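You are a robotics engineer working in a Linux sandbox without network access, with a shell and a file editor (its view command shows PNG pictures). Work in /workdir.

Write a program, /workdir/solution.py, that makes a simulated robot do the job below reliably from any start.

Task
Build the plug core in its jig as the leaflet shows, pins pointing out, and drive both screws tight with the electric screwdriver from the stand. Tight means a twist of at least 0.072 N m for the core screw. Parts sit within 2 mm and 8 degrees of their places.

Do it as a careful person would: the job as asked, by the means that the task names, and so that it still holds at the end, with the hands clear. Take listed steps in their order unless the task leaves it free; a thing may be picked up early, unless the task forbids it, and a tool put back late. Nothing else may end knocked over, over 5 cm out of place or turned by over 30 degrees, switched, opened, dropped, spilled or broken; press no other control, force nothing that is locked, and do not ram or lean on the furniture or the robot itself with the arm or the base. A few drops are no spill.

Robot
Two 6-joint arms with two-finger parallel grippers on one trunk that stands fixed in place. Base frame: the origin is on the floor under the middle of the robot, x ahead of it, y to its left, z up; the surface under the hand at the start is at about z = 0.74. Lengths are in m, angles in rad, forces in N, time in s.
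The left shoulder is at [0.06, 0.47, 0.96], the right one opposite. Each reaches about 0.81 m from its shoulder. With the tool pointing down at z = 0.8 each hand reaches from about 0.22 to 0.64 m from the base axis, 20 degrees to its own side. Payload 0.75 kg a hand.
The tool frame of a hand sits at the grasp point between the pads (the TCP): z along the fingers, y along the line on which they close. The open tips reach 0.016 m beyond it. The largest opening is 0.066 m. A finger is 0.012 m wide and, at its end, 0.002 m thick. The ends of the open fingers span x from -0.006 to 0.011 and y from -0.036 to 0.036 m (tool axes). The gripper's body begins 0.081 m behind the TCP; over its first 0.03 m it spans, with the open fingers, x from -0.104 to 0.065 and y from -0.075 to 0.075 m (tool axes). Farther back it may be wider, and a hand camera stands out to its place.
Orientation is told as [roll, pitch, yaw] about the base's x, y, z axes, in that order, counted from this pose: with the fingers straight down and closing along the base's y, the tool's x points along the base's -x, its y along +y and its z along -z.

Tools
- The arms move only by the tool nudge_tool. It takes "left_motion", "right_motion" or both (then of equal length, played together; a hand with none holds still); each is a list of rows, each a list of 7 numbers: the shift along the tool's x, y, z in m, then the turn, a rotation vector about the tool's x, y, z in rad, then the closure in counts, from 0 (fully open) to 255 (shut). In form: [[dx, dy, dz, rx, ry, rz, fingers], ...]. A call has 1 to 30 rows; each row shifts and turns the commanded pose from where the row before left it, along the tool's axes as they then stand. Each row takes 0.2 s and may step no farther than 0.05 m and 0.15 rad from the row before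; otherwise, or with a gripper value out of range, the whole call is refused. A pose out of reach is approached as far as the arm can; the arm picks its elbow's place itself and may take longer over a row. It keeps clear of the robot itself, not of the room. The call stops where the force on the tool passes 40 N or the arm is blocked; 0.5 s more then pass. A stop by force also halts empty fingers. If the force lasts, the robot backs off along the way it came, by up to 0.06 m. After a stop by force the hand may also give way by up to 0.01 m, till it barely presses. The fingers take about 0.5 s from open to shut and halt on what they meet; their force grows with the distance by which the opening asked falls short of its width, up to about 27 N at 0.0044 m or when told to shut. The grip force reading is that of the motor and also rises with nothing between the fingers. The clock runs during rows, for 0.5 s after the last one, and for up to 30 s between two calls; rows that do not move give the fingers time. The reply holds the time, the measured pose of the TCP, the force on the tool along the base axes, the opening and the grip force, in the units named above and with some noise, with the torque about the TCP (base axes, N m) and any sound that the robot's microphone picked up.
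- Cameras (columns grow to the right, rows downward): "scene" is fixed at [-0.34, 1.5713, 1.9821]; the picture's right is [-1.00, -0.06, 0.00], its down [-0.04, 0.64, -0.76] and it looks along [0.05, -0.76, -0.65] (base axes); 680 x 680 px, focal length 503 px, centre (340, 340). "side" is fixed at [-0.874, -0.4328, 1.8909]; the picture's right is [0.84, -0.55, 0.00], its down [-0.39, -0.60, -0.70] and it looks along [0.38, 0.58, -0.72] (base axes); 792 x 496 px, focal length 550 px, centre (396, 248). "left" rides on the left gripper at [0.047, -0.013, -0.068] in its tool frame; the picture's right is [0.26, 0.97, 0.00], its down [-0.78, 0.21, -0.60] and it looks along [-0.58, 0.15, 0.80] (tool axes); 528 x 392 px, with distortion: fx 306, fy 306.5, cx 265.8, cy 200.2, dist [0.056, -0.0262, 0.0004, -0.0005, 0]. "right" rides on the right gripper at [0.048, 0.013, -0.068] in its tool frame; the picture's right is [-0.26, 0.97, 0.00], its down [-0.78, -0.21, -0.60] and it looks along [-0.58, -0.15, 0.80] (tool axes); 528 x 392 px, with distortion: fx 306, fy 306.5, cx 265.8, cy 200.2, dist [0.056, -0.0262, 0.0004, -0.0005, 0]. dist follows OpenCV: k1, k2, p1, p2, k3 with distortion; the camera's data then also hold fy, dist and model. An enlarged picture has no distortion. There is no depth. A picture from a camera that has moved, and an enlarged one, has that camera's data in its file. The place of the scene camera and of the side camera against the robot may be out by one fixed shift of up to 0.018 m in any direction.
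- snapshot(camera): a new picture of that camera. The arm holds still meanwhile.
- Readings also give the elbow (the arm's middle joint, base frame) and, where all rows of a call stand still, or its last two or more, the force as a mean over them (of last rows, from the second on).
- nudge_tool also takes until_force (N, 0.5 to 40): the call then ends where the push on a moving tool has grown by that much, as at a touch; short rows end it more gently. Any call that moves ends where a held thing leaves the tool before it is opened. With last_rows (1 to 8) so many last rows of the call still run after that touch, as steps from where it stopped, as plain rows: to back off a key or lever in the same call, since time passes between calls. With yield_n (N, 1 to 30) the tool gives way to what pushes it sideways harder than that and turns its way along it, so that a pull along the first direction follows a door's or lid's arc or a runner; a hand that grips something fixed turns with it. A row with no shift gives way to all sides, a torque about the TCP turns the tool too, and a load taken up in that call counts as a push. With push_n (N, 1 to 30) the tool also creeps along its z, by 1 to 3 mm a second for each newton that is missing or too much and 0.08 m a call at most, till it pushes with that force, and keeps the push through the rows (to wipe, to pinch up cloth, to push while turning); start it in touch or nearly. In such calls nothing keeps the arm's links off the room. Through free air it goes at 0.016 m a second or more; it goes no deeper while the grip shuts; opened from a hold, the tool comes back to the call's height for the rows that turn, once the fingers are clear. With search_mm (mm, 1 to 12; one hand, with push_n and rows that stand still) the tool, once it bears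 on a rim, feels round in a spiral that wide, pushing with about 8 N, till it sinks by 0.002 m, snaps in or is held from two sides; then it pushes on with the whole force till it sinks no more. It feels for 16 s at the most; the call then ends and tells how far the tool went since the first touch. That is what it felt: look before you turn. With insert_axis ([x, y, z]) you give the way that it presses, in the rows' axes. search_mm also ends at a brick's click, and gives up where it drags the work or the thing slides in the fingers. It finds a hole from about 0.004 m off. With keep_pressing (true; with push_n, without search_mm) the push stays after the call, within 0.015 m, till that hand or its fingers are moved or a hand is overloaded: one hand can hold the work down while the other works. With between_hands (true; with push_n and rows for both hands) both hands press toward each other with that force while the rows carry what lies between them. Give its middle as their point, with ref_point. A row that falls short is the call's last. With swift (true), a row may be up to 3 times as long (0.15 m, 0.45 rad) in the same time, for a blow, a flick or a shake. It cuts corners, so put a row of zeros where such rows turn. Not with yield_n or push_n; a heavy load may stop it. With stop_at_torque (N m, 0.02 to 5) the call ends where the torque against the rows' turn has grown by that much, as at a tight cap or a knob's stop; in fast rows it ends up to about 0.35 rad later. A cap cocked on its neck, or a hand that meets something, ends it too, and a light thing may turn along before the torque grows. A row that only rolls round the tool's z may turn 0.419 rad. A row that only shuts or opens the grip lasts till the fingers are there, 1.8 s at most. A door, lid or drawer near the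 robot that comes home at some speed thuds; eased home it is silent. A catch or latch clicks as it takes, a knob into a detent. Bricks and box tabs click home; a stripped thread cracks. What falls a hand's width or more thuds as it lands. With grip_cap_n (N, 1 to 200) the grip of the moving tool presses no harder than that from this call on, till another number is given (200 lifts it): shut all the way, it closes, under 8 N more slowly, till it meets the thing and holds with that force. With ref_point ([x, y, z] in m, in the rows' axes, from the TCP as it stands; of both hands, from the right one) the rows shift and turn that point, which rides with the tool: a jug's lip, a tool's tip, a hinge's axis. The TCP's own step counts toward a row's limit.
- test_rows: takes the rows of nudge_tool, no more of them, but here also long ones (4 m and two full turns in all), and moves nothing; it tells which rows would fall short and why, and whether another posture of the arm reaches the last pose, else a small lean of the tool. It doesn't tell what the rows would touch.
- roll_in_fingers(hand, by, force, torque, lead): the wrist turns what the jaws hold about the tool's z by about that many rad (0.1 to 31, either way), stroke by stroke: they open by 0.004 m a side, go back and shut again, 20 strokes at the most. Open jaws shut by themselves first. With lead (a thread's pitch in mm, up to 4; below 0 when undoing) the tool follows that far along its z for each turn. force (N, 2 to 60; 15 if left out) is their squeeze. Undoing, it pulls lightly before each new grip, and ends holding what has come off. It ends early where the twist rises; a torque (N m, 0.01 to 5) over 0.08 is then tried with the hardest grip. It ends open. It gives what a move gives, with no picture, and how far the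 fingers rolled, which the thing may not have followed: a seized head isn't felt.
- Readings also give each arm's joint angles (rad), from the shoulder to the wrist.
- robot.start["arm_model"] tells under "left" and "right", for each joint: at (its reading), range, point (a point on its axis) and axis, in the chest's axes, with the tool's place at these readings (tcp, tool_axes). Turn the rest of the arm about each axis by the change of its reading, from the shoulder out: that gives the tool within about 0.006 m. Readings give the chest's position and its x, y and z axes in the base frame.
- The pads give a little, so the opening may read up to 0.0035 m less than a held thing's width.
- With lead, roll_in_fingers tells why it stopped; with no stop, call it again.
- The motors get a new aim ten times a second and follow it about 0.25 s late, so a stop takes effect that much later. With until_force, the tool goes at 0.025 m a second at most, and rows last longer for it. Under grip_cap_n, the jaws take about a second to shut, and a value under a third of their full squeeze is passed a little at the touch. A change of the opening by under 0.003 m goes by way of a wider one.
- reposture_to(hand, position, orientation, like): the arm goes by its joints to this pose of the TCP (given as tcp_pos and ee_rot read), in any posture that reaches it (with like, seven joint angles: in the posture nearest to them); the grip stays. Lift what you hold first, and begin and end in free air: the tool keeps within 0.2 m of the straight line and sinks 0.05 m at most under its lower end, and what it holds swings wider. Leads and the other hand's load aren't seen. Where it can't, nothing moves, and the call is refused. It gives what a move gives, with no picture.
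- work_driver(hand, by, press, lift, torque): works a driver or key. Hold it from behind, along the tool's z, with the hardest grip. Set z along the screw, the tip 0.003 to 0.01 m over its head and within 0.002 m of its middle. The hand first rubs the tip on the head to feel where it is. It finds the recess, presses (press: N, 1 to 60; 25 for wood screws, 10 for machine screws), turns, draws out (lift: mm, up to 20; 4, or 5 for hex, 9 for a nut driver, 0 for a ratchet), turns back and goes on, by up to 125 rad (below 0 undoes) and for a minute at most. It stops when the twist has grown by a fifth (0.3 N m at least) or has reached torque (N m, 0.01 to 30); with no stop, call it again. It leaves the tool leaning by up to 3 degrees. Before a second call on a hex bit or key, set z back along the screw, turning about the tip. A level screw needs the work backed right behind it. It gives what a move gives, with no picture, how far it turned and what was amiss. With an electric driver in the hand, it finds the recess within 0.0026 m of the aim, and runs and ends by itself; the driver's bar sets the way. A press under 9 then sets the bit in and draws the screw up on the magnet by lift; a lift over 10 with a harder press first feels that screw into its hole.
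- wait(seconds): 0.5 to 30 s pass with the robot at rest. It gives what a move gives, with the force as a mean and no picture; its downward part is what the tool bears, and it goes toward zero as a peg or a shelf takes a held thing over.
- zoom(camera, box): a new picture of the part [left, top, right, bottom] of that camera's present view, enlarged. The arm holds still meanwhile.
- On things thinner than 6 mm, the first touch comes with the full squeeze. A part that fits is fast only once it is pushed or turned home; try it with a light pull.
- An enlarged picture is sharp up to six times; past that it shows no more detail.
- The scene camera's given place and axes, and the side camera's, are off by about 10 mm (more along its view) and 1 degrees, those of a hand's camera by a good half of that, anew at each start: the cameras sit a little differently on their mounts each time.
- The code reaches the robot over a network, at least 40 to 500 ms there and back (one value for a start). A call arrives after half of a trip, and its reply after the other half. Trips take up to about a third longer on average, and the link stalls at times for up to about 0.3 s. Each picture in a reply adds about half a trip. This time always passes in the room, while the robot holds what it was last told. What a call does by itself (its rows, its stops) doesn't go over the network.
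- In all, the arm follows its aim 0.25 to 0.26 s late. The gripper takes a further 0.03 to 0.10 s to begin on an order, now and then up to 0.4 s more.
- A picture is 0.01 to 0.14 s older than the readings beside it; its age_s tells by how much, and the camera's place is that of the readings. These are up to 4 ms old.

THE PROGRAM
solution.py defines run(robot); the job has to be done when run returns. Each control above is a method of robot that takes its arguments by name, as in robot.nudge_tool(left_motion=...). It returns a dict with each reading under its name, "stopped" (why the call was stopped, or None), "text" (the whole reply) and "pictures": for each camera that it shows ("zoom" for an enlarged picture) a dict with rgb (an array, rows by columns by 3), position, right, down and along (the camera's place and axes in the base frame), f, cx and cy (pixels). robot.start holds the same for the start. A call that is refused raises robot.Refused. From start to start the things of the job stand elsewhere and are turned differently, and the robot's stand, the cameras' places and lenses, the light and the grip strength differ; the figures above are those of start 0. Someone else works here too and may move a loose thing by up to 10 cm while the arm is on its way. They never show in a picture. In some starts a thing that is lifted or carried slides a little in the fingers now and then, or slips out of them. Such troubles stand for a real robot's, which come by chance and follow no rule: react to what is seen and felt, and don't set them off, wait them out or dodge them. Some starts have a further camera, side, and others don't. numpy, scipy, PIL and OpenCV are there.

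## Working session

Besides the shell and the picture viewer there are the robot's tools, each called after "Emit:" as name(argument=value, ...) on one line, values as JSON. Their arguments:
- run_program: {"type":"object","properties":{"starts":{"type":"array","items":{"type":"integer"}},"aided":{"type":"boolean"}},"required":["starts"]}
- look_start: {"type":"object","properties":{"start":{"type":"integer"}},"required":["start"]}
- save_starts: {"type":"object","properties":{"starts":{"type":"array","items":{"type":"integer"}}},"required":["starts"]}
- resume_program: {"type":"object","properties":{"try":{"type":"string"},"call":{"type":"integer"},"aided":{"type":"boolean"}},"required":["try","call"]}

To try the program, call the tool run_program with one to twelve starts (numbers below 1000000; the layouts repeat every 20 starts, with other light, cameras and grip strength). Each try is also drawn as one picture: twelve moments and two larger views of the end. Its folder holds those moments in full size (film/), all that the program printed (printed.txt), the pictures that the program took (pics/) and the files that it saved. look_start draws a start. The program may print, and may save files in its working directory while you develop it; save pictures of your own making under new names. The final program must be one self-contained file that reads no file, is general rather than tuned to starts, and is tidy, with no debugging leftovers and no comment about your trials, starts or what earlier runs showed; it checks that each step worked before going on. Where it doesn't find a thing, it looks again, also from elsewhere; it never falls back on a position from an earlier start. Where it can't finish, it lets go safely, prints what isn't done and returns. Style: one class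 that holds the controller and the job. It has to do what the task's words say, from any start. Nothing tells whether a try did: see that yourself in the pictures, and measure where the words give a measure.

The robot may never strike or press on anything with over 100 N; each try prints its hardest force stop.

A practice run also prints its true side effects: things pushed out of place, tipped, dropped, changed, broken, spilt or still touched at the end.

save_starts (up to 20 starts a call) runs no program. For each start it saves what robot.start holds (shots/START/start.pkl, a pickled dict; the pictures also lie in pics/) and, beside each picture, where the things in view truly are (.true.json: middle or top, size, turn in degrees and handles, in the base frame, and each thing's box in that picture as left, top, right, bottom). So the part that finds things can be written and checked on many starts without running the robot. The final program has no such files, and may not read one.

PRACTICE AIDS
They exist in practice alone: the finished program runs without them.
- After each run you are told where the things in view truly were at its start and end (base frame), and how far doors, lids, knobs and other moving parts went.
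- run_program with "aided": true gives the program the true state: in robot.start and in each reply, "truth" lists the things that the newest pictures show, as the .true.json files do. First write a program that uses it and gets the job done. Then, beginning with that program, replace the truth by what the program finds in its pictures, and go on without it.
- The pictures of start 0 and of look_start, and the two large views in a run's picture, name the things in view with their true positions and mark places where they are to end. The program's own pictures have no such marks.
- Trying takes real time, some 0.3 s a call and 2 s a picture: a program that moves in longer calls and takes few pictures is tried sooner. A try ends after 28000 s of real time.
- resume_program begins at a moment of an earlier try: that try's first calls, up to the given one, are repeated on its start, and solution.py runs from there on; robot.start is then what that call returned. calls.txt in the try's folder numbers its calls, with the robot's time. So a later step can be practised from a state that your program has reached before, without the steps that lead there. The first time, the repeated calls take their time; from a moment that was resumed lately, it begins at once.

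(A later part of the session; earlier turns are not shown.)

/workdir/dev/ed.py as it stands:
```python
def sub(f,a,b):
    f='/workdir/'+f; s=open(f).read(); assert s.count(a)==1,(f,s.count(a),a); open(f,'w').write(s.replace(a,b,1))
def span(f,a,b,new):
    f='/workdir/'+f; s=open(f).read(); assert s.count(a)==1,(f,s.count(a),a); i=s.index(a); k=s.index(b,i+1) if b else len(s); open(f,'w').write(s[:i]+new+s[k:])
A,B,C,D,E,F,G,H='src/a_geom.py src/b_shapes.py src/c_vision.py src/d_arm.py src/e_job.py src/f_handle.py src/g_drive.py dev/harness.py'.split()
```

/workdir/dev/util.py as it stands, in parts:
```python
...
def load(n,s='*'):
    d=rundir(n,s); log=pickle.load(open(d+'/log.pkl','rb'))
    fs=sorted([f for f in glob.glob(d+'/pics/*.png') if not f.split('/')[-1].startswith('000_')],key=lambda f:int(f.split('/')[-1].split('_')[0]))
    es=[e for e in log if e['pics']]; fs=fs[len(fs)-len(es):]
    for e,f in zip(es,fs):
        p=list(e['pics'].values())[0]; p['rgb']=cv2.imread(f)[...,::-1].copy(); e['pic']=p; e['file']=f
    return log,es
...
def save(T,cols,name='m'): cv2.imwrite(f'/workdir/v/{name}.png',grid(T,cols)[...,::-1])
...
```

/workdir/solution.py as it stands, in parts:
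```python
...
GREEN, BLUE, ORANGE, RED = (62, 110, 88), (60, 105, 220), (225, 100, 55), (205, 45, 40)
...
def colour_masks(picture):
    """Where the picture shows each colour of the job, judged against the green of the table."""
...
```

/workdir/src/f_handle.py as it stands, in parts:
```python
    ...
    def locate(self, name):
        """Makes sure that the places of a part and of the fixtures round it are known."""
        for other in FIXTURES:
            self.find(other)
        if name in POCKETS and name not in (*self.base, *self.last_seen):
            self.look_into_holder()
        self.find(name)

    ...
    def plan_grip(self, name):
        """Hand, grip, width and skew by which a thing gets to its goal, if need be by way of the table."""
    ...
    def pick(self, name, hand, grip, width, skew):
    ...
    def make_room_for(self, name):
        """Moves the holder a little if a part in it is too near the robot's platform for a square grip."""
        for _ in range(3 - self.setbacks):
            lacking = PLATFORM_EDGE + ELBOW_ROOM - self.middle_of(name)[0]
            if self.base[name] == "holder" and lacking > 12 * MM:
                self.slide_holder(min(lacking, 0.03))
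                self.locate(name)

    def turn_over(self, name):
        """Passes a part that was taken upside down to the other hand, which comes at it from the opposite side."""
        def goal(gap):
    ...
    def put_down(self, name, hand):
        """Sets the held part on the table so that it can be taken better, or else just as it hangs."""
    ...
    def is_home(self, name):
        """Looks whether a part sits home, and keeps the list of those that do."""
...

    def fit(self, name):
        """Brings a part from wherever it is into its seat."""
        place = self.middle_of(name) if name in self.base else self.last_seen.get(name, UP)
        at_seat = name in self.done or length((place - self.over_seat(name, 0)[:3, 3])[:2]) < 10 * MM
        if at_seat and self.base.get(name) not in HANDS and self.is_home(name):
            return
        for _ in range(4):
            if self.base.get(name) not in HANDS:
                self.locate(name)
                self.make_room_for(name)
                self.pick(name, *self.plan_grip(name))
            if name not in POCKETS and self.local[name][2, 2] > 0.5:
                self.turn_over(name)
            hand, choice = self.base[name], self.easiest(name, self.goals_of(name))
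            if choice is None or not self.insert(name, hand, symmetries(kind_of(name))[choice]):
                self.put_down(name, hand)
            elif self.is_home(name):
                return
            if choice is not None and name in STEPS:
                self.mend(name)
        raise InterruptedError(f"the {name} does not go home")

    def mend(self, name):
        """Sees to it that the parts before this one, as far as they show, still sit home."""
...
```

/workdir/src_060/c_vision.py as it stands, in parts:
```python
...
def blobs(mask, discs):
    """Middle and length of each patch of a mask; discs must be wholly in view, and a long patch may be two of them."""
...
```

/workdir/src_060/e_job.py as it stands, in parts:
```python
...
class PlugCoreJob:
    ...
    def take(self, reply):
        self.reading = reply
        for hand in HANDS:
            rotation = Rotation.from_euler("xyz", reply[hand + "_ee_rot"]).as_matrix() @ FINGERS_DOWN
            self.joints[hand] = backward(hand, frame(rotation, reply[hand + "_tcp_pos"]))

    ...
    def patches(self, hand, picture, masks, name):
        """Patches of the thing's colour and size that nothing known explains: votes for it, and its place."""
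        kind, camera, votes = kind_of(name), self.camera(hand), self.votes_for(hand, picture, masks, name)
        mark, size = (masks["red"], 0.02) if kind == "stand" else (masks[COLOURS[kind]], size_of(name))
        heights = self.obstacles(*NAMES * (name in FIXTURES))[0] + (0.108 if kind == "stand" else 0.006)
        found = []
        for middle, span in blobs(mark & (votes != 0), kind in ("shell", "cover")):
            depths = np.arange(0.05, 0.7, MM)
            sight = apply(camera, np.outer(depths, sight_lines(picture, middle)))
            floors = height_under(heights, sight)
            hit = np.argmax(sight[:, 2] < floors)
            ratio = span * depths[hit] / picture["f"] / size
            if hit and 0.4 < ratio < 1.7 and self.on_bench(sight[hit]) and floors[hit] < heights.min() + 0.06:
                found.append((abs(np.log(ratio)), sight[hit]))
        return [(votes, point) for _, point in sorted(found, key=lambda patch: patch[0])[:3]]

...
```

View /workdir/v/m.png

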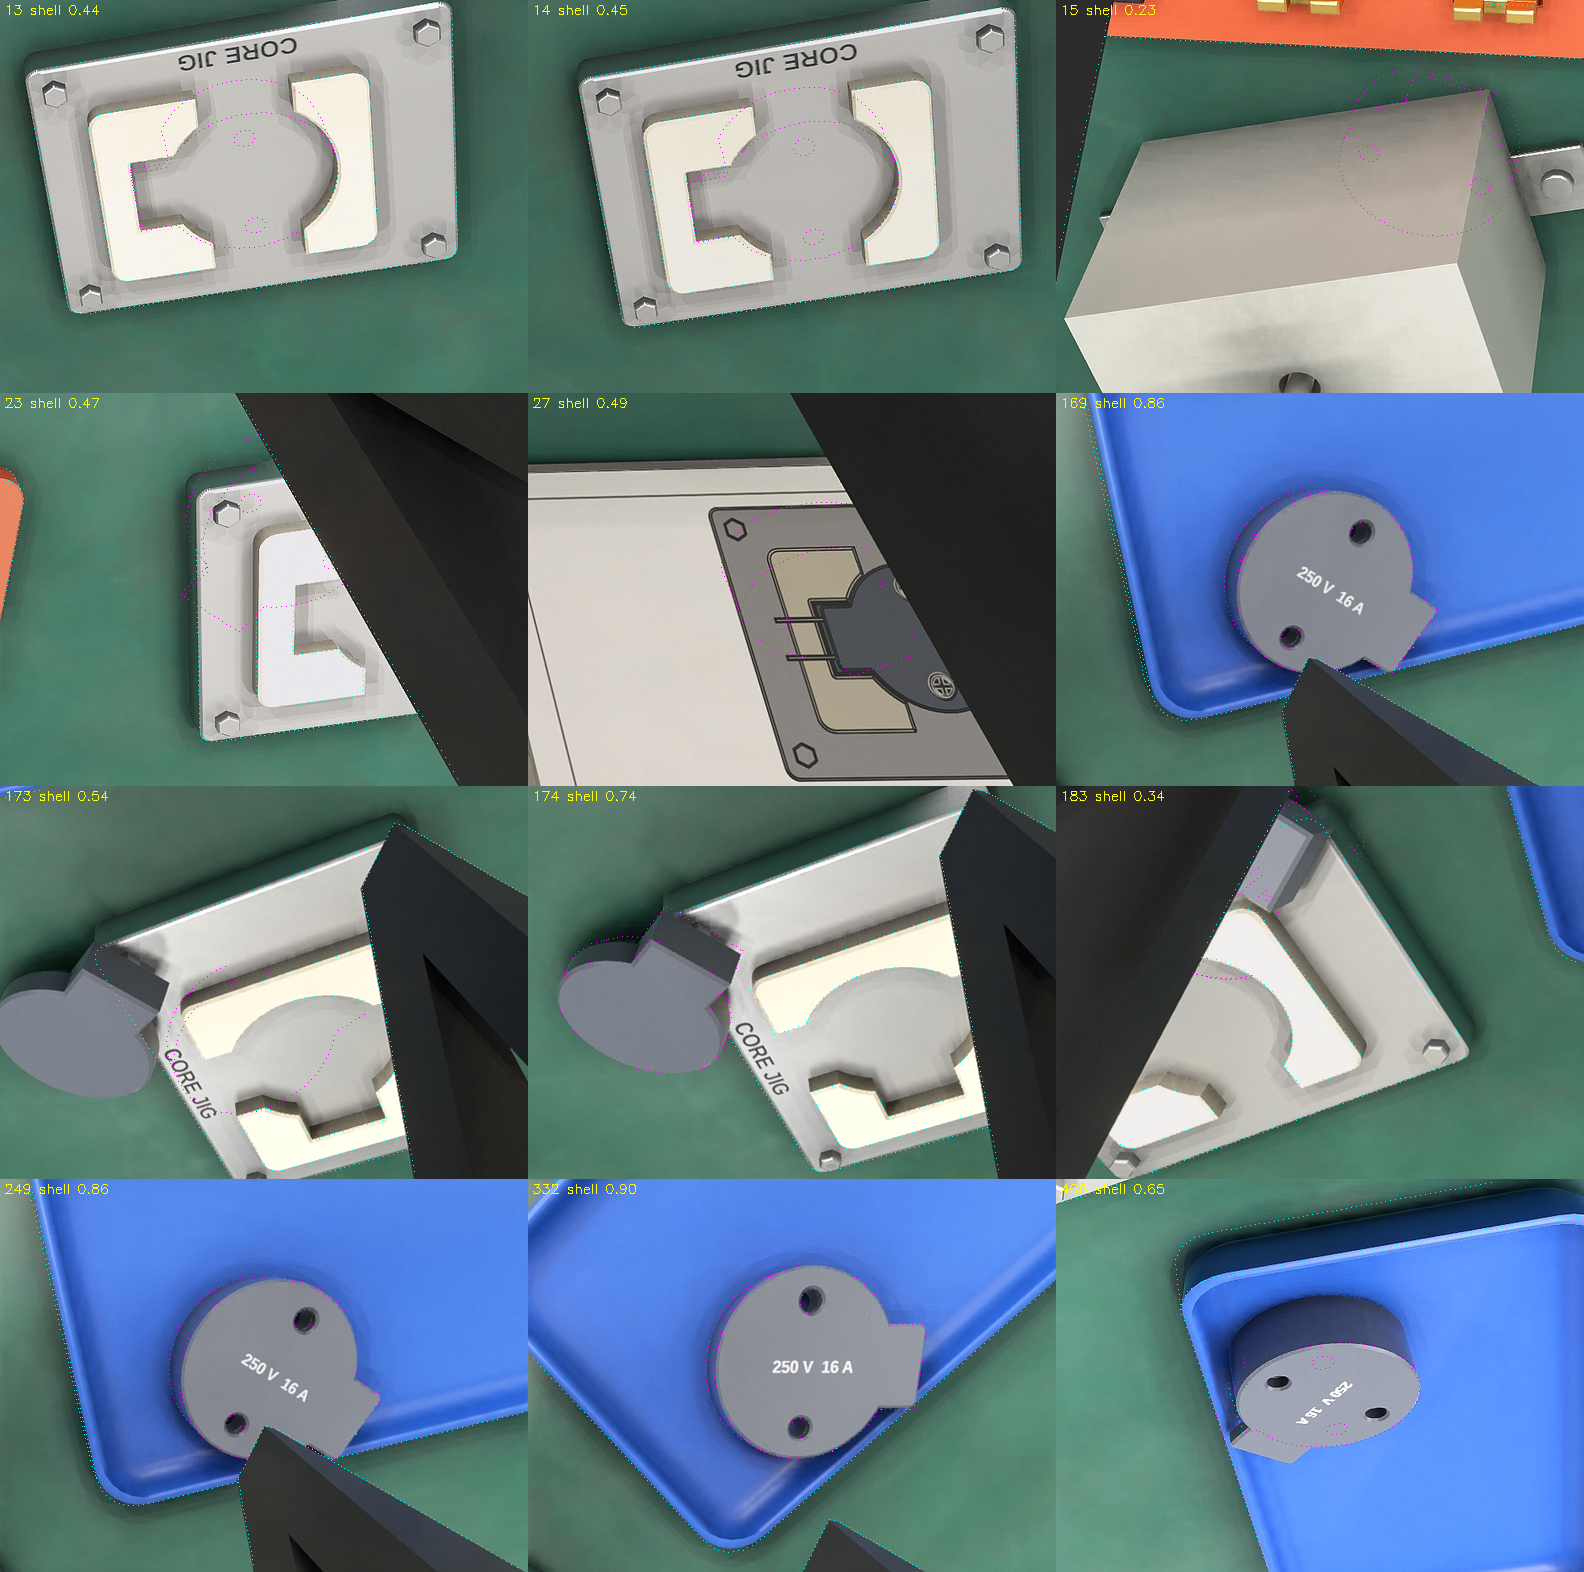

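```bash
cd /workdir; awk '/^\[392\]/{f=1} f' runs/063_start329/log.txt | cut -c1-200 | head -16; python dev/ov.py 63_329 392 $(awk '/^\[392\]/{f=1} f' runs/063_start329/log.txt | grep "study.*shell" | head -3 | sed 's/\[\([0-9]*\)\].*/\1/'); grep -n "^def blobs" -A22 src/c_vision.py;  grep -n "^def colour_masks" -A25 src/c_vision.py; grep -n "def best_pose" -A18 src/e_job.py
```

```text
[392]   recognise r shell [487.5  -0.8] True shell 0.89/615 (-4.3 3.6 -2.0 | -12.0 3.9 -2.4) 5.7s
[392] PLAN shell left lean -38 (np.int64(24), 0) at (461.6 -11.7 747.5 | -22.6 -22.1 -41.8) jig 0.1s
[396]  travel l [-0.74  1.03  1.11 -0.98  0.47  0.81] (-0.8 -1.7 -1.8 | -0.1 0.1 -0.0)
[397]   study l jig 1.00/545 (-0.5 0.9 -0.4 | -0.0 0.1 -0.2) shell 0.10/682 (-0.0 3.8 -0.0 | -0.6 -0.9 -3.2)
[398]   study l jig 1.00/560 (-0.1 0.2 0.2 | -0.0 0.1 -0.3) shell 0.09/684 (1.3 2.3 -0.0 | -1.1 -0.4 1.4)
[398] MISHAP the shell is not where it was
[398] TRUTH [('e shell', 411, 79, 754, 39.0, 161), ('e cover', 478, 201, 752, 36.0, 0), ('ct fork', 467, -114, 752, -104.0, 0), ('ct fork', 455, -165, 752, -104.0, 0), ('divider', 442, -217, 752, -104
[398] CHECKPOINT mishap t=1260
[404]  travel r [ 0.83  1.07  0.64  0.    1.47 -0.61] (-1.5 2.7 3.9 | 0.3 -0.2 0.3)
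[405]   study r tray 0.89/381 (-0.2 3.2 0.7 | 1.7 -0.5 -0.2)
[405]   study r jig 0.96/755 (0.4 0.4 -0.8 | 0.2 -0.1 0.0)
[406]   recognise r shell [484.17 215.2 ] False shell 0.65/677 (2.8 2.3 -9.7 | 16.2 12.3 19.7) 5.7s
[406]   recognise r shell [453.62 358.52] False  0.4s
[407]   recognise r shell [497.37 216.09] False shell 0.78/735 (-0.6 -7.0 -2.7 | 21.0 -7.4 -20.5) 5.5s
[408]   recognise r cover [482.08 210.54] True cover 0.91/775 (-4.1 -3.0 -2.6 | -16.3 9.9 20.7) 5.4s
[412]  travel l [-0.85  1.17  0.45 -0.01  1.53  0.57] (-2.6 -1.6 1.6 | -0.2 -0.1 -0.5)
289:def blobs(mask, discs):
290-    """Middle and length of each patch of a mask; discs must be wholly in view, and a long patch may be two of them."""
291-    for outline in cv2.findContours(np.uint8(mask), cv2.RETR_LIST, cv2.CHAIN_APPROX_NONE)[0]:
292-        whole = outline.min() > 0 and np.all(outline + 1 < mask.shape[::-1])
293-        if cv2.contourArea(outline, True) < -6 and (whole or not discs):
294-            corners = cv2.boxPoints(cv2.minAreaRect(outline))
295-            short, long = sorted(corners[[0, 2]] - corners[1], key=length)
296-            yield corners.mean(0), length(long) + 1
297-            if discs and length(long) > 1.35 * length(short):
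298-                yield from ((corners.mean(0) + side * (long - unit(long) * length(short)), length(short))
299-                            for side in (-0.5, 0.5))
300-
301-
302-def edge_field(rgb):
303-    """At each pixel the strength of the edge, as a vector at twice its angle."""
304-    across, down = np.split(slopes_of({"rgb": rgb}, 0), 2, -1)
305-    return np.stack([np.sum(across ** 2 - down ** 2, -1), np.sum(2 * across * down, -1)], -1)
306-
307-
308-def outline_fits(picture, votes, model, poses, reach):
309-    """Slides the model's outline in each pose over a map of votes; the poses so found, best first.
310-
311-    Where the edges of known things are marked in the picture, all its other edges vote too.
269:def colour_masks(picture):
270-    """Where the picture shows each colour of the job, judged against the green of the table."""
271-    def shades(rgb):
272-        return cv2.split(cv2.cvtColor(rgb, cv2.COLOR_RGB2HSV))
273-
274-    rgb = cv2.GaussianBlur(picture["rgb"], (0, 0), 0.7)
275-    hue, depth, value = shades(rgb)
276-    table = (abs(hue - 155) < 35) & (depth > 0.2) & (value > 45)
277-    if table.mean() > 0.03:
278-        hue, depth, value = shades(rgb * np.float32(GREEN / np.median(rgb[table], 0)))
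279-    return {"green": (abs(hue - 155) < 25) & (depth > 0.22) & (value > 55),
280-            "blue": (abs(hue - 222) < 22) & (depth > 0.45) & (value > 70),
281-            "orange": (abs(hue - 15) < 13) & (depth > 0.45) & (value > 110),
282-            "red": (abs(hue - 180) > 167) & (depth > 0.45) & (value > 90),
283-            "brass": (abs(hue - 60) < 33) & (depth > 0.3) & (value > 70),
284-            "pale": (depth < 0.2) & (value > 145),
285-            "grey": (depth < np.where(abs(hue - 222) < 30, 0.42, 0.2)) & (value < 190),
286-            "black": (depth < 0.35) & (value < 70)}
287-
288-
289-def blobs(mask, discs):
290-    """Middle and length of each patch of a mask; discs must be wholly in view, and a long patch may be two of them."""
291-    for outline in cv2.findContours(np.uint8(mask), cv2.RETR_LIST, cv2.CHAIN_APPROX_NONE)[0]:
292-        whole = outline.min() > 0 and np.all(outline + 1 < mask.shape[::-1])
293-        if cv2.contourArea(outline, True) < -6 and (whole or not discs):
294-            corners = cv2.boxPoints(cv2.minAreaRect(outline))
497:    def best_pose(self, hand, picture, name, options, doubt):
498-        """Fits the options to the picture's edges and returns the best one's body, with its attitude and doubt."""
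499-        fits = []
500-        for kind, rest, pose in options:
501-            bodies = self.scene(hand, {})[0][:1 if name in FIXTURES else None]
502-            bodies.append({"name": name, "kind": kind, "rest": rest, "model": lit(SHAPES[kind], rest), "pose": pose,
503-                           "groups": [name], "fitted": True})
504-            if kind == "stand":
505-                bodies.insert(1, dict(bodies[-1], name="driver", model=SHAPES["driver"], fitted=False))
506-            pivot = frame(self.camera(hand)[:3, :3].T, pose[:3, 3])
507-            groups = {name: {"pose": pivot, "spread": doubt, "step": np.zeros(6)}}
508-            refine(shrunk(picture, 3), bodies, groups, GREEN, (8, 5, 3))
509-            fits.append((bodies, groups))
510-        fits = [track(picture, *fit) for fit in sorted(fits, key=lambda fit: -evidence(fit[0]))[:4]]
511-        bodies, groups = max(fits, key=lambda fit: evidence(fit[0]))
512-        return dict(bodies[-1], doubt=groups[name].get("doubt"))
513-
514-    def recognise(self, hand, wide, votes, point, name):
515-        """Tries a large thing on a patch of its colour, in any attitude if it has been lost; notes it if it fits."""
```

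View /workdir/v/m.png

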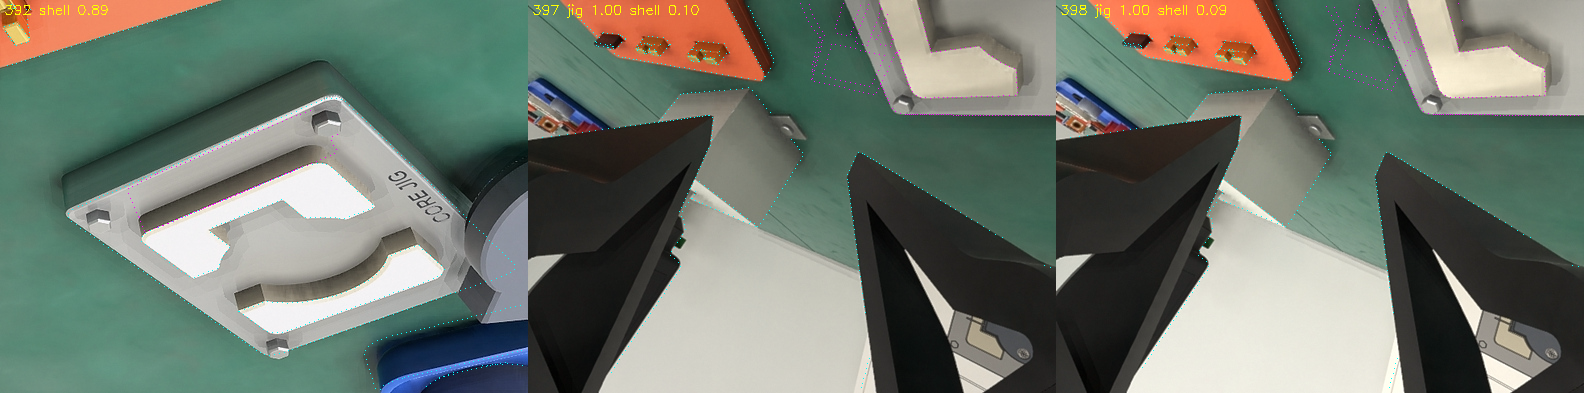

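```bash
cd /workdir; cat dev/rep; ls runs/063_start329/pics | grep -v json | grep -v zoom | wc -l; cat > /tmp/mk.py <<'E'
import sys,glob; sys.path[:0]=['/workdir','/workdir/dev']
from solution import *
fs=sorted(f for f in glob.glob('/workdir/runs/063_start329/pics/*.png') if 'left' in f or 'right' in f)[-60:-30]
tiles=[]
for f in fs:
    rgb=np.float32(cv2.imread(f)[...,::-1])
    m=colour_masks({'rgb':rgb})
    b=cv2.GaussianBlur(rgb,(0,0),.7); h,d,v=cv2.split(cv2.cvtColor(b,cv2.COLOR_RGB2HSV)); t=(abs(h-155)<35)&(d>.2)&(v>45)
    if t.mean()>.03: h,d,v=cv2.split(cv2.cvtColor(b*np.float32(GREEN/np.median(b[t],0)),cv2.COLOR_RGB2HSV))
    s=m['grey']&(abs(h-222)<45)&(d>.06)
    im=rgb[...,::-1].astype('u1').copy()
    for mask,c in ((m['grey'],(0,255,255)),(s,(255,0,255))):
        cv2.drawContours(im,cv2.findContours(np.uint8(mask),cv2.RETR_LIST,cv2.CHAIN_APPROX_NONE)[0],-1,c,1)
    tiles.append(cv2.resize(im,(330,245),interpolation=cv2.INTER_AREA))
cv2.imwrite('/workdir/v/m.png',np.vstack([np.hstack(tiles[i:i+5]) for i in range(0,30,5)]))
E
python /tmp/mk.py
```

```text
cd /workdir; export OMP_NUM_THREADS=1 OPENBLAS_NUM_THREADS=1; python dev/rep.py 0 >/tmp/o0 2>&1 & python dev/rep.py 1 >/tmp/o1 2>&1; wait; sort /tmp/o0 /tmp/o1
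python -c "
import sys; sys.path[:0]=['dev']
from util import *
T=sum((pickle.load(open(f'/tmp/T{k}.pkl','rb')) for k in (0,1)),[]); save(T[:16],4)"
4Traceback (most recent call last):
  File "/tmp/mk.py", line 15, in <module>
    cv2.imwrite('/workdir/v/m.png',np.vstack([np.hstack(tiles[i:i+5]) for i in range(0,30,5)]))
                                              ~~~~~~~~~^^^^^^^^^^^^^^
    return _nx.concatenate(arrs, 1, dtype=dtype, casting=casting)
           ~~~~~~~~~~~~~~~^^^^^^^^^^^^^^^^^^^^^^^^^^^^^^^^^^^^^^^
ValueError: need at least one array to concatenate
```

View /workdir/v/m.png

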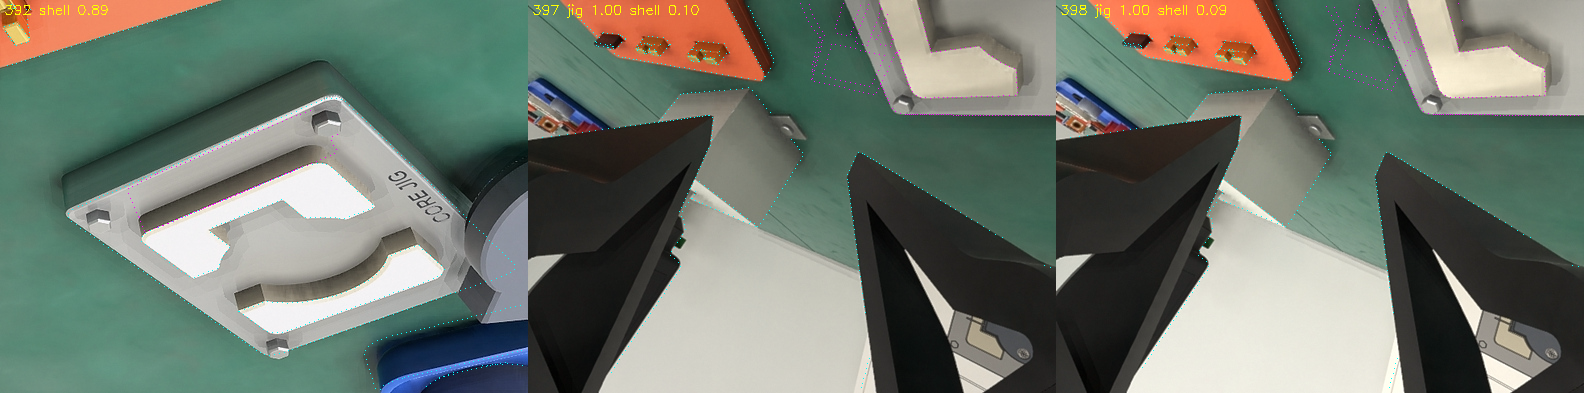

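```bash
cd /workdir; ls runs/063_start329/pics | tail -4; cat $(ls runs/063_start329/pics/*.json | grep -v true | tail -1); cat dev/rep.py | head -50; sed -i "s#^fs=.*#import json; fs=sorted(f for f in glob.glob('/workdir/runs/063_start329/pics/*zoom*.png') if json.load(open(f[:-3]+'json'))['f']<400 and json.load(open(f[:-3]+'json'))['position'][1]>-.12); print(len(fs)); fs=fs[-30:]#" /tmp/mk.py; python /tmp/mk.py
```

```text
473_zoom.json
473_zoom.png
476_zoom.json
476_zoom.png
{"position": [0.3651, -0.0943, 0.9501], "right": [-0.6159, 0.7864, -0.0483], "down": [0.7337, 0.5948, 0.3286], "along": [0.2871, 0.1669, -0.9432], "f": 312.6, "cx": 265.4, "cy": 200.6, "age_s": 0.035}"""replay of scans after a large part was lost"""
import sys,re,os,time; sys.path[:0]=['/workdir','/workdir/dev']
from ov import *
from solution import *
import solution as S
import functools
@functools.cache
def files(d):
    ns=[int(l.split()[0]) for l in open(d+'/calls.txt') if l.split()[-1]=='zoom']; fs=sorted(glob.glob(d+'/pics/*_zoom.json'),key=lambda f:int(f.split('/')[-1].split('_')[0]))
    return dict(zip(ns[::-1],fs[::-1])) if len(ns)==len(fs) or "runs/06" in d else {}
def shot(d,n):
    j=json.load(open(files(d)[n])); j['n']=n; return j
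def full(d,j): return dict(j,rgb=cv2.imread(files(d)[j['n']][:-4]+'png')[...,::-1].copy())
class Fake:
    def __init__(s,d,wide,same,lens): s.d,s.wide,s.same=d,wide,same; s.start={'pictures':lens}
    def zoom(s,camera,box):
        w=s.wide; k=528/(box[2]-box[0]); f,cx,cy=w['f']*k,(w['cx']-box[0])*k,(w['cy']-box[1])*k; im=np.zeros((392,528,3),'u1')
        for j in sorted(s.same,key=lambda j:j['f']):
            q=f/j['f']; M=np.array([[q,0,cx-.5-q*(j['cx']-.5)],[0,q,cy-.5-q*(j['cy']-.5)]])
            cv2.warpAffine(full(s.d,j)['rgb'],M,(528,392),im,cv2.INTER_CUBIC,cv2.BORDER_TRANSPARENT)
        return {'pictures':{'zoom':dict(w,rgb=im,f=f,cx=cx,cy=cy)}}
def cases(which=('shell','cover')):
    for d in sorted(glob.glob('/workdir/runs/0[3-9]*_start*')):
        if not os.path.exists(d+'/log.txt'): continue
        L=open(d+'/log.txt').read().split('\n'); held=None; st=None; seen=set(); cnt=0
        for l in L:
            m=re.match(r'\[(\d+)\] +(\S+) (.*)',l)
            if not m: continue
            n=int(m[1])
            if m[2]=='pinch': held=m[3].split()[0]; st=None
            if m[2]=='MISHAP' and held in which and st is None: st=n; cnt=0
            if m[2]=='recognise' and st and m[3].split()[1] in which:
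                w=next((k for k in range(n,n-14,-1) if k in files(d) and shot(d,k)['f']<340),None)
                if w and w not in seen and cnt<14: seen.add(w); cnt+=1; yield d,st,w,{'l':'left','r':'right'}[m[3][0]],held
def job(d,st,w,hand):
    j=PlugCoreJob.__new__(PlugCoreJob); D=pickle.load(open(f'{d}/state{st}.pkl','rb')); j.__dict__.update(D); W=shot(d,w); same=[W]
    while same[-1]["n"]+1 in files(d): same.append(shot(d,same[-1]['n']+1))
    j.robot=Fake(d,W,same,D['lens']); j.overviews=[]; j.large_parts=('shell','cover'); j.done=set(j.done)
    j.restart(j.slots[hand][14:],0,ARM_DOUBT[14:]); return j
if __name__=='__main__':
  T=[]; tally={}; part=int(sys.argv[1]); cv2.setNumThreads(1)
  for i,(d,st,w,hand,held) in enumerate(cases()):
    if (i%2!=part if len(sys.argv)<3 else f"{d.split('start')[1]}_{w}" not in sys.argv): continue
    j=job(d,st,w,hand)
    if not getattr(j,'truth',None): continue
    names=('shell','cover') if held=='shell' else ('cover',)
    for n in names:
        if n in j.base: j.forget(n)
    t=time.process_time(); wide,_=j.scan(hand); TRACKS.clear(); t=time.process_time()-t
    for n in names:
71
```

View /workdir/v/m.png

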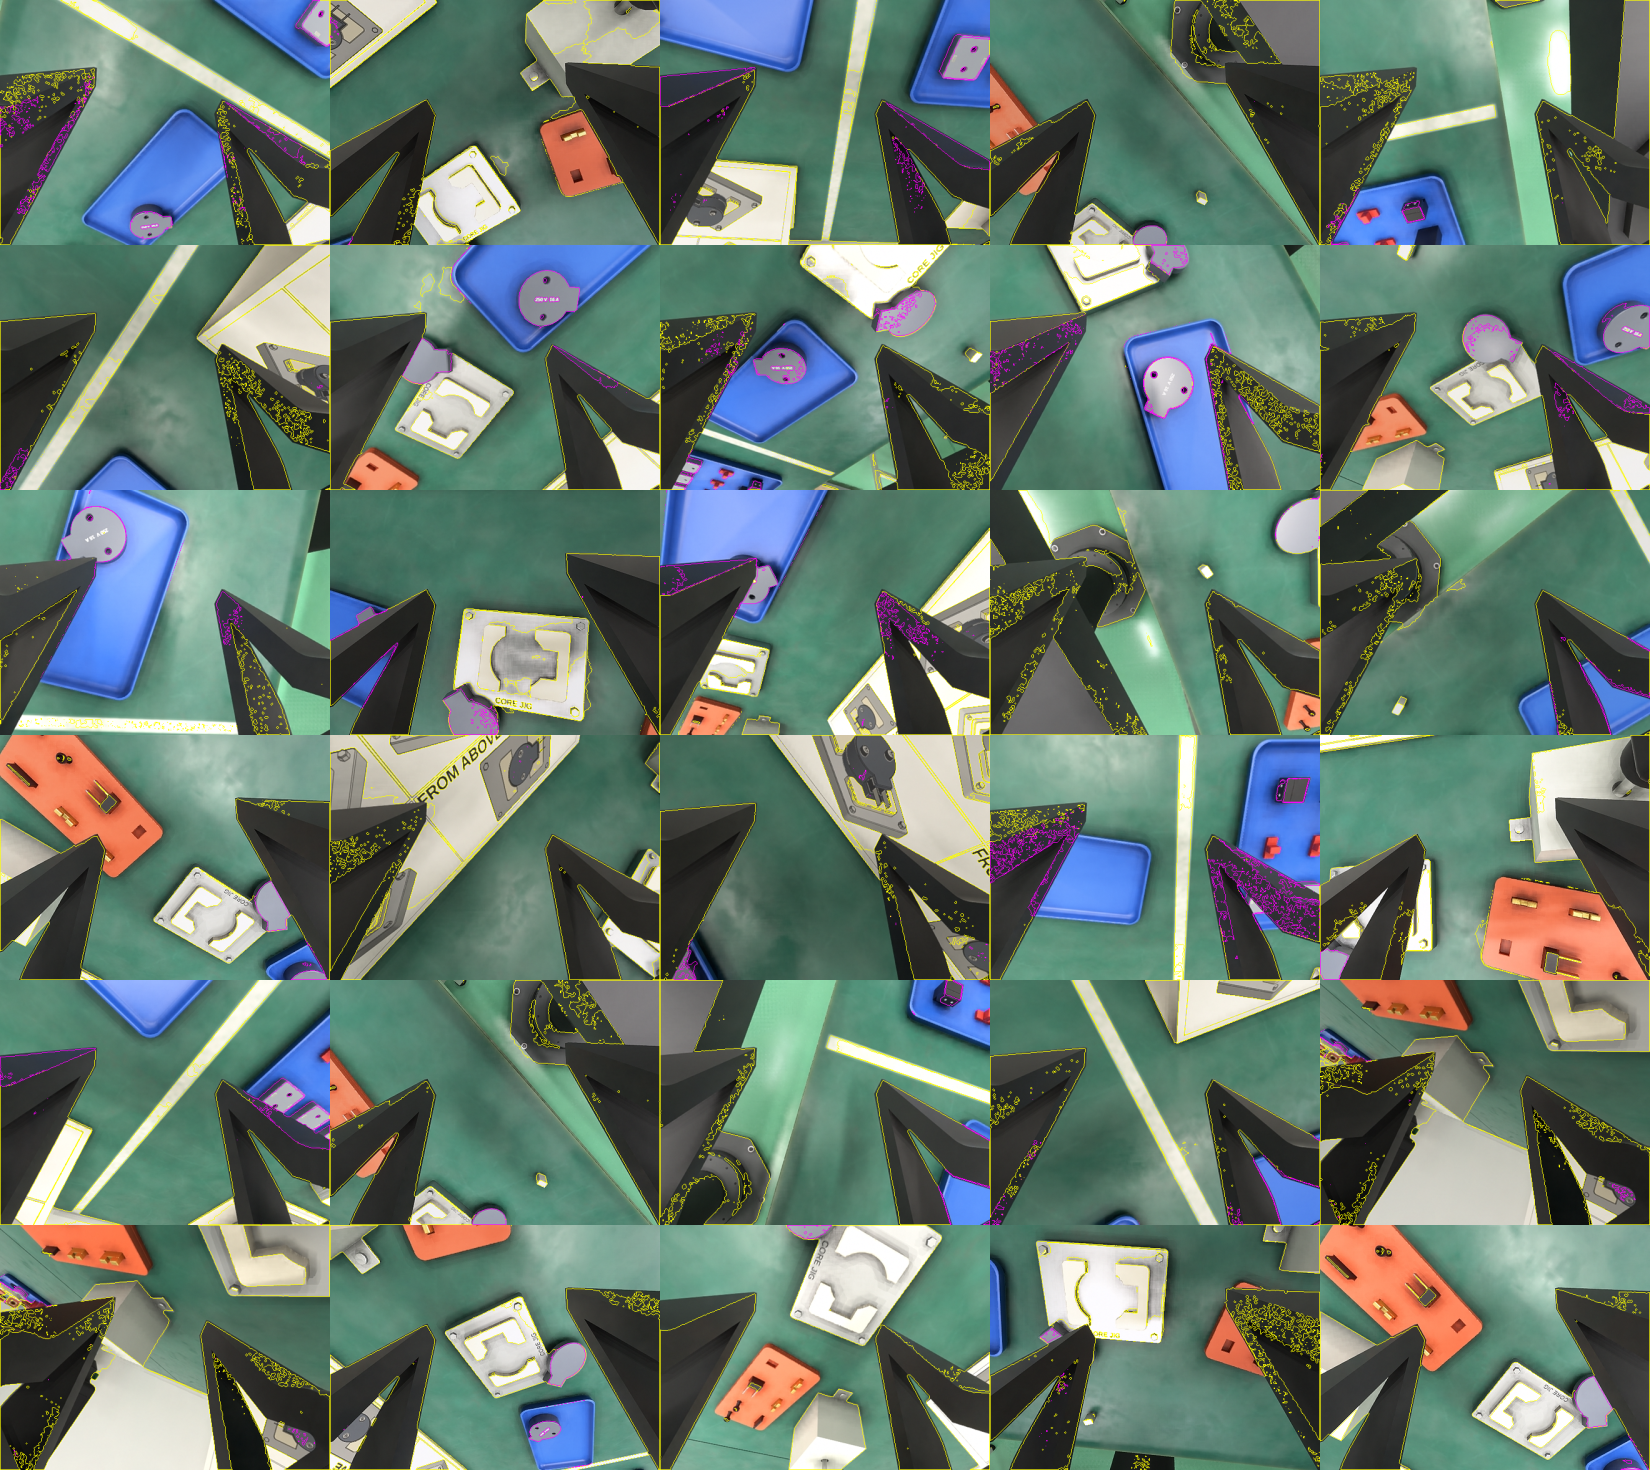

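```bash
cd /workdir; sed -n '50,$p' dev/rep.py; time (timeout 500 bash dev/rep > /tmp/rep0.txt); tail -5 /tmp/rep0.txt | cut -c1-200; wc -l /tmp/rep0.txt
```

```text
    for n in names:
        q=next((q for q in j.truth if q['name']=='core '+n),None)
        if not q: continue
        c=np.array(q['centre']); pc=apply(inverse(j.camera(hand)),c); px=project(wide,pc)
        ring=project(wide,apply(inverse(j.camera(hand)),c+np.c_[arc(25),np.zeros(24)]*MM)); own=render(wide,j.scene(hand,{})[0][:1],GREEN)[2]
        vis=np.mean((sample(own,ring,0)<0)&np.all((ring>0)&(ring<(528,392)),1))>.7 and length(pc)<.33
        if n in j.base:
            P=j.pose_of(n); pts=SHAPES[n]['points']; e=length(apply(P,(pts.max(0)+pts.min(0))/2)-c)*1000; tl=np.arccos(np.clip(P[2,2],-1,1))/DEG; dy=(np.arctan2(P[1,0],P[0,0])/DEG-q['yaw']+180)%360-180
            r='ok' if e<14 and abs(tl-(q.get('tilt') or 0))<12 and abs(dy)<15 else 'WRONG'; x='e%.0f tilt %.0f dy %.0f'%(e,tl,dy)
        else: r='miss' if vis else 'unseen'; x=''
        tally[r]=tally.get(r,0)+1
        if r in('WRONG','miss') or len(sys.argv)>2:
            print(d[14:17],f"{d.split('start')[1]}_{w}",n,r,'true tilt',q.get('tilt'),x,'%.0fs'%t)
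            p=j.picture(hand,j.middle_of(n) if n in j.base else c,.06); T.append(cv2.resize(draw(p,j.scene(hand,{n:FAR} if n in j.base else {})[0],f"{d.split('start')[1]}_{w} {n} {r}"),None,fx=.7,fy=.7,interpolation=cv2.INTER_AREA))
  print(tally); pickle.dump(T,open(f'/tmp/T{part}.pkl','wb'))
063 330_247 shell miss true tilt 180  10s
063 330_280 shell miss true tilt 180  19s
063 331_121 cover miss true tilt 0  8s
{'ok': 29, 'WRONG': 4, 'miss': 26, 'unseen': 57}
{'ok': 30, 'unseen': 59, 'miss': 23, 'WRONG': 2}
57 /tmp/rep0.txt
real	6m0.220s
user	10m13.687s
sys	0m2.732s
```

```bash
cd /workdir/dev; python - <<'E'
from ed import *
sub(E,'''        found = []
        for middle, span in blobs(mark & (votes != 0), kind in ("shell", "cover")):
''','''        found, mark, discs = [], np.uint8(mark & (votes != 0)), kind in ("shell", "cover")
        if discs and name in self.last_seen:
            # The grey edges of what it has fallen against must not count as part of it.
            mark = cv2.morphologyEx(mark, cv2.MORPH_OPEN, np.ones((9, 9)))
        for middle, span in blobs(mark, discs):
''')
sub(F,'''    def fit(self, name):
''','''    def take(self, name):
        self.locate(name)
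        self.make_room_for(name)
        self.pick(name, *self.plan_grip(name))

    def fit(self, name):
''')
sub(F,'''                self.locate(name)
                self.make_room_for(name)
                self.pick(name, *self.plan_grip(name))
            if name not in''','''                self.take(name)
            if name not in''')
sub(F,'''            elif self.is_home(name):
                return
''','''            elif self.is_home(name):
                return
            elif name == "cover":
                # It hides the parts that are to be looked over.
                self.take(name)
                self.put_down(name, self.base[name])
''')
E
cd ..; ./mk drop2; time (timeout 570 bash dev/rep > /tmp/rep1.txt); diff <(sed 's/ [0-9]*s$//' /tmp/rep0.txt) <(sed 's/ [0-9]*s$//' /tmp/rep1.txt)
```

```text
2d1
< 033 36_112 shell WRONG true tilt 19 e98 tilt 153 dy 162
6d4
< 049 208_1369 cover miss true tilt 180 
8c6
< 049 214_1287 cover miss true tilt 177 
---
> 049 214_1287 cover WRONG true tilt 177 e11 tilt 180 dy -63
14d11
< 050 222_186 shell miss true tilt 21 
17c14,15
< 051 257_267 cover WRONG true tilt 72 e414 tilt 180 dy -50
---
> 050 233_93 cover miss true tilt 0 
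> 051 257_267 cover WRONG true tilt 72 e414 tilt 180 dy -51
22d19
< 063 321_180 shell miss true tilt 0 
29d25
< 063 326_168 cover miss true tilt 0 
32,34c28
< 063 326_252 shell WRONG true tilt 94 e353 tilt 180 dy 14
< 063 326_371 cover miss true tilt 0 
< 063 327_198 cover miss true tilt 162 
---
> 063 326_252 shell WRONG true tilt 94 e353 tilt 180 dy 13
37,38c31
< 063 327_287 cover miss true tilt 159 
< 063 328_206 cover WRONG true tilt 0 e12 tilt 34 dy 11
---
> 063 328_102 cover miss true tilt 0 
50a44
> 063 330_183 shell miss true tilt 180 
56,57c50,51
< {'ok': 29, 'WRONG': 4, 'miss': 26, 'unseen': 57}
< {'ok': 30, 'unseen': 59, 'miss': 23, 'WRONG': 2}
---
> {'ok': 30, 'unseen': 58, 'miss': 24, 'WRONG': 4}
> {'ok': 32, 'unseen': 61, 'miss': 20, 'WRONG': 1}
real	7m28.445s
user	13m34.510s
sys	0m2.593s
```

```bash
cd /workdir; cat /tmp/rep1.txt | cut -c1-70 | paste - - ; python -c "
import sys; sys.path[:0]=['dev']
from util import *
T=sum((pickle.load(open(f'/tmp/T{k}.pkl','rb'))[-15:] for k in (0,1)),[]); save(T[:30],5)"
```

```text
033 36_112 cover miss true tilt 0  21s	042 103_658 cover miss true tilt 0  5s
042 111_107 cover miss true tilt 0  4s	049 206_469 cover miss true tilt 15  0s
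049 208_437 cover miss true tilt 180  3s	049 214_1287 cover WRONG true tilt 177 e11 tilt 180 dy -63 1s
049 214_616 cover miss true tilt 180  0s	050 222_107 cover miss true tilt 0  3s
050 222_184 cover miss true tilt 0  5s	050 222_184 shell miss true tilt 21  5s
050 222_186 cover miss true tilt 0  5s	050 222_192 shell miss true tilt 21  3s
050 233_131 shell miss true tilt 156  21s	050 233_93 cover miss true tilt 0  11s
051 257_267 cover WRONG true tilt 72 e414 tilt 180 dy -51 1s	051 257_350 cover WRONG true tilt 73 e408 tilt 180 dy -45 2s
051 257_440 cover WRONG true tilt 73 e410 tilt 180 dy -51 2s	063 321_178 cover miss true tilt 0  0s
063 321_178 shell miss true tilt 0  0s	063 322_105 cover miss true tilt 0  2s
063 322_254 cover miss true tilt 180  4s	063 324_93 shell miss true tilt 180  6s
063 326_130 shell miss true tilt 155  13s	063 326_164 cover miss true tilt 0  10s
063 326_164 shell miss true tilt 155  10s	063 326_168 shell miss true tilt 155  15s
063 326_246 cover miss true tilt 0  0s	063 326_252 shell WRONG true tilt 94 e353 tilt 180 dy 13 4s
063 327_268 cover miss true tilt 159  13s	063 327_280 cover miss true tilt 159  3s
063 328_102 cover miss true tilt 0  9s	063 329_168 cover miss true tilt 0  0s
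063 329_168 shell miss true tilt 161  0s	063 329_172 cover miss true tilt 0  5s
063 329_186 cover miss true tilt 0  0s	063 329_197 shell miss true tilt 161  0s
063 329_248 cover miss true tilt 0  0s	063 329_248 shell miss true tilt 161  0s
063 329_252 cover miss true tilt 0  11s	063 329_255 shell miss true tilt 161  4s
063 329_277 shell miss true tilt 161  33s	063 330_139 cover miss true tilt 0  0s
063 330_177 shell miss true tilt 180  20s	063 330_183 shell miss true tilt 180  13s
063 330_210 shell miss true tilt 180  14s	063 330_215 shell miss true tilt 180  19s
063 330_247 shell miss true tilt 180  15s	063 330_280 shell miss true tilt 180  25s
063 331_121 cover miss true tilt 0  10s	{'ok': 30, 'unseen': 58, 'miss': 24, 'WRONG': 4}
{'ok': 32, 'unseen': 61, 'miss': 20, 'WRONG': 1}	
```

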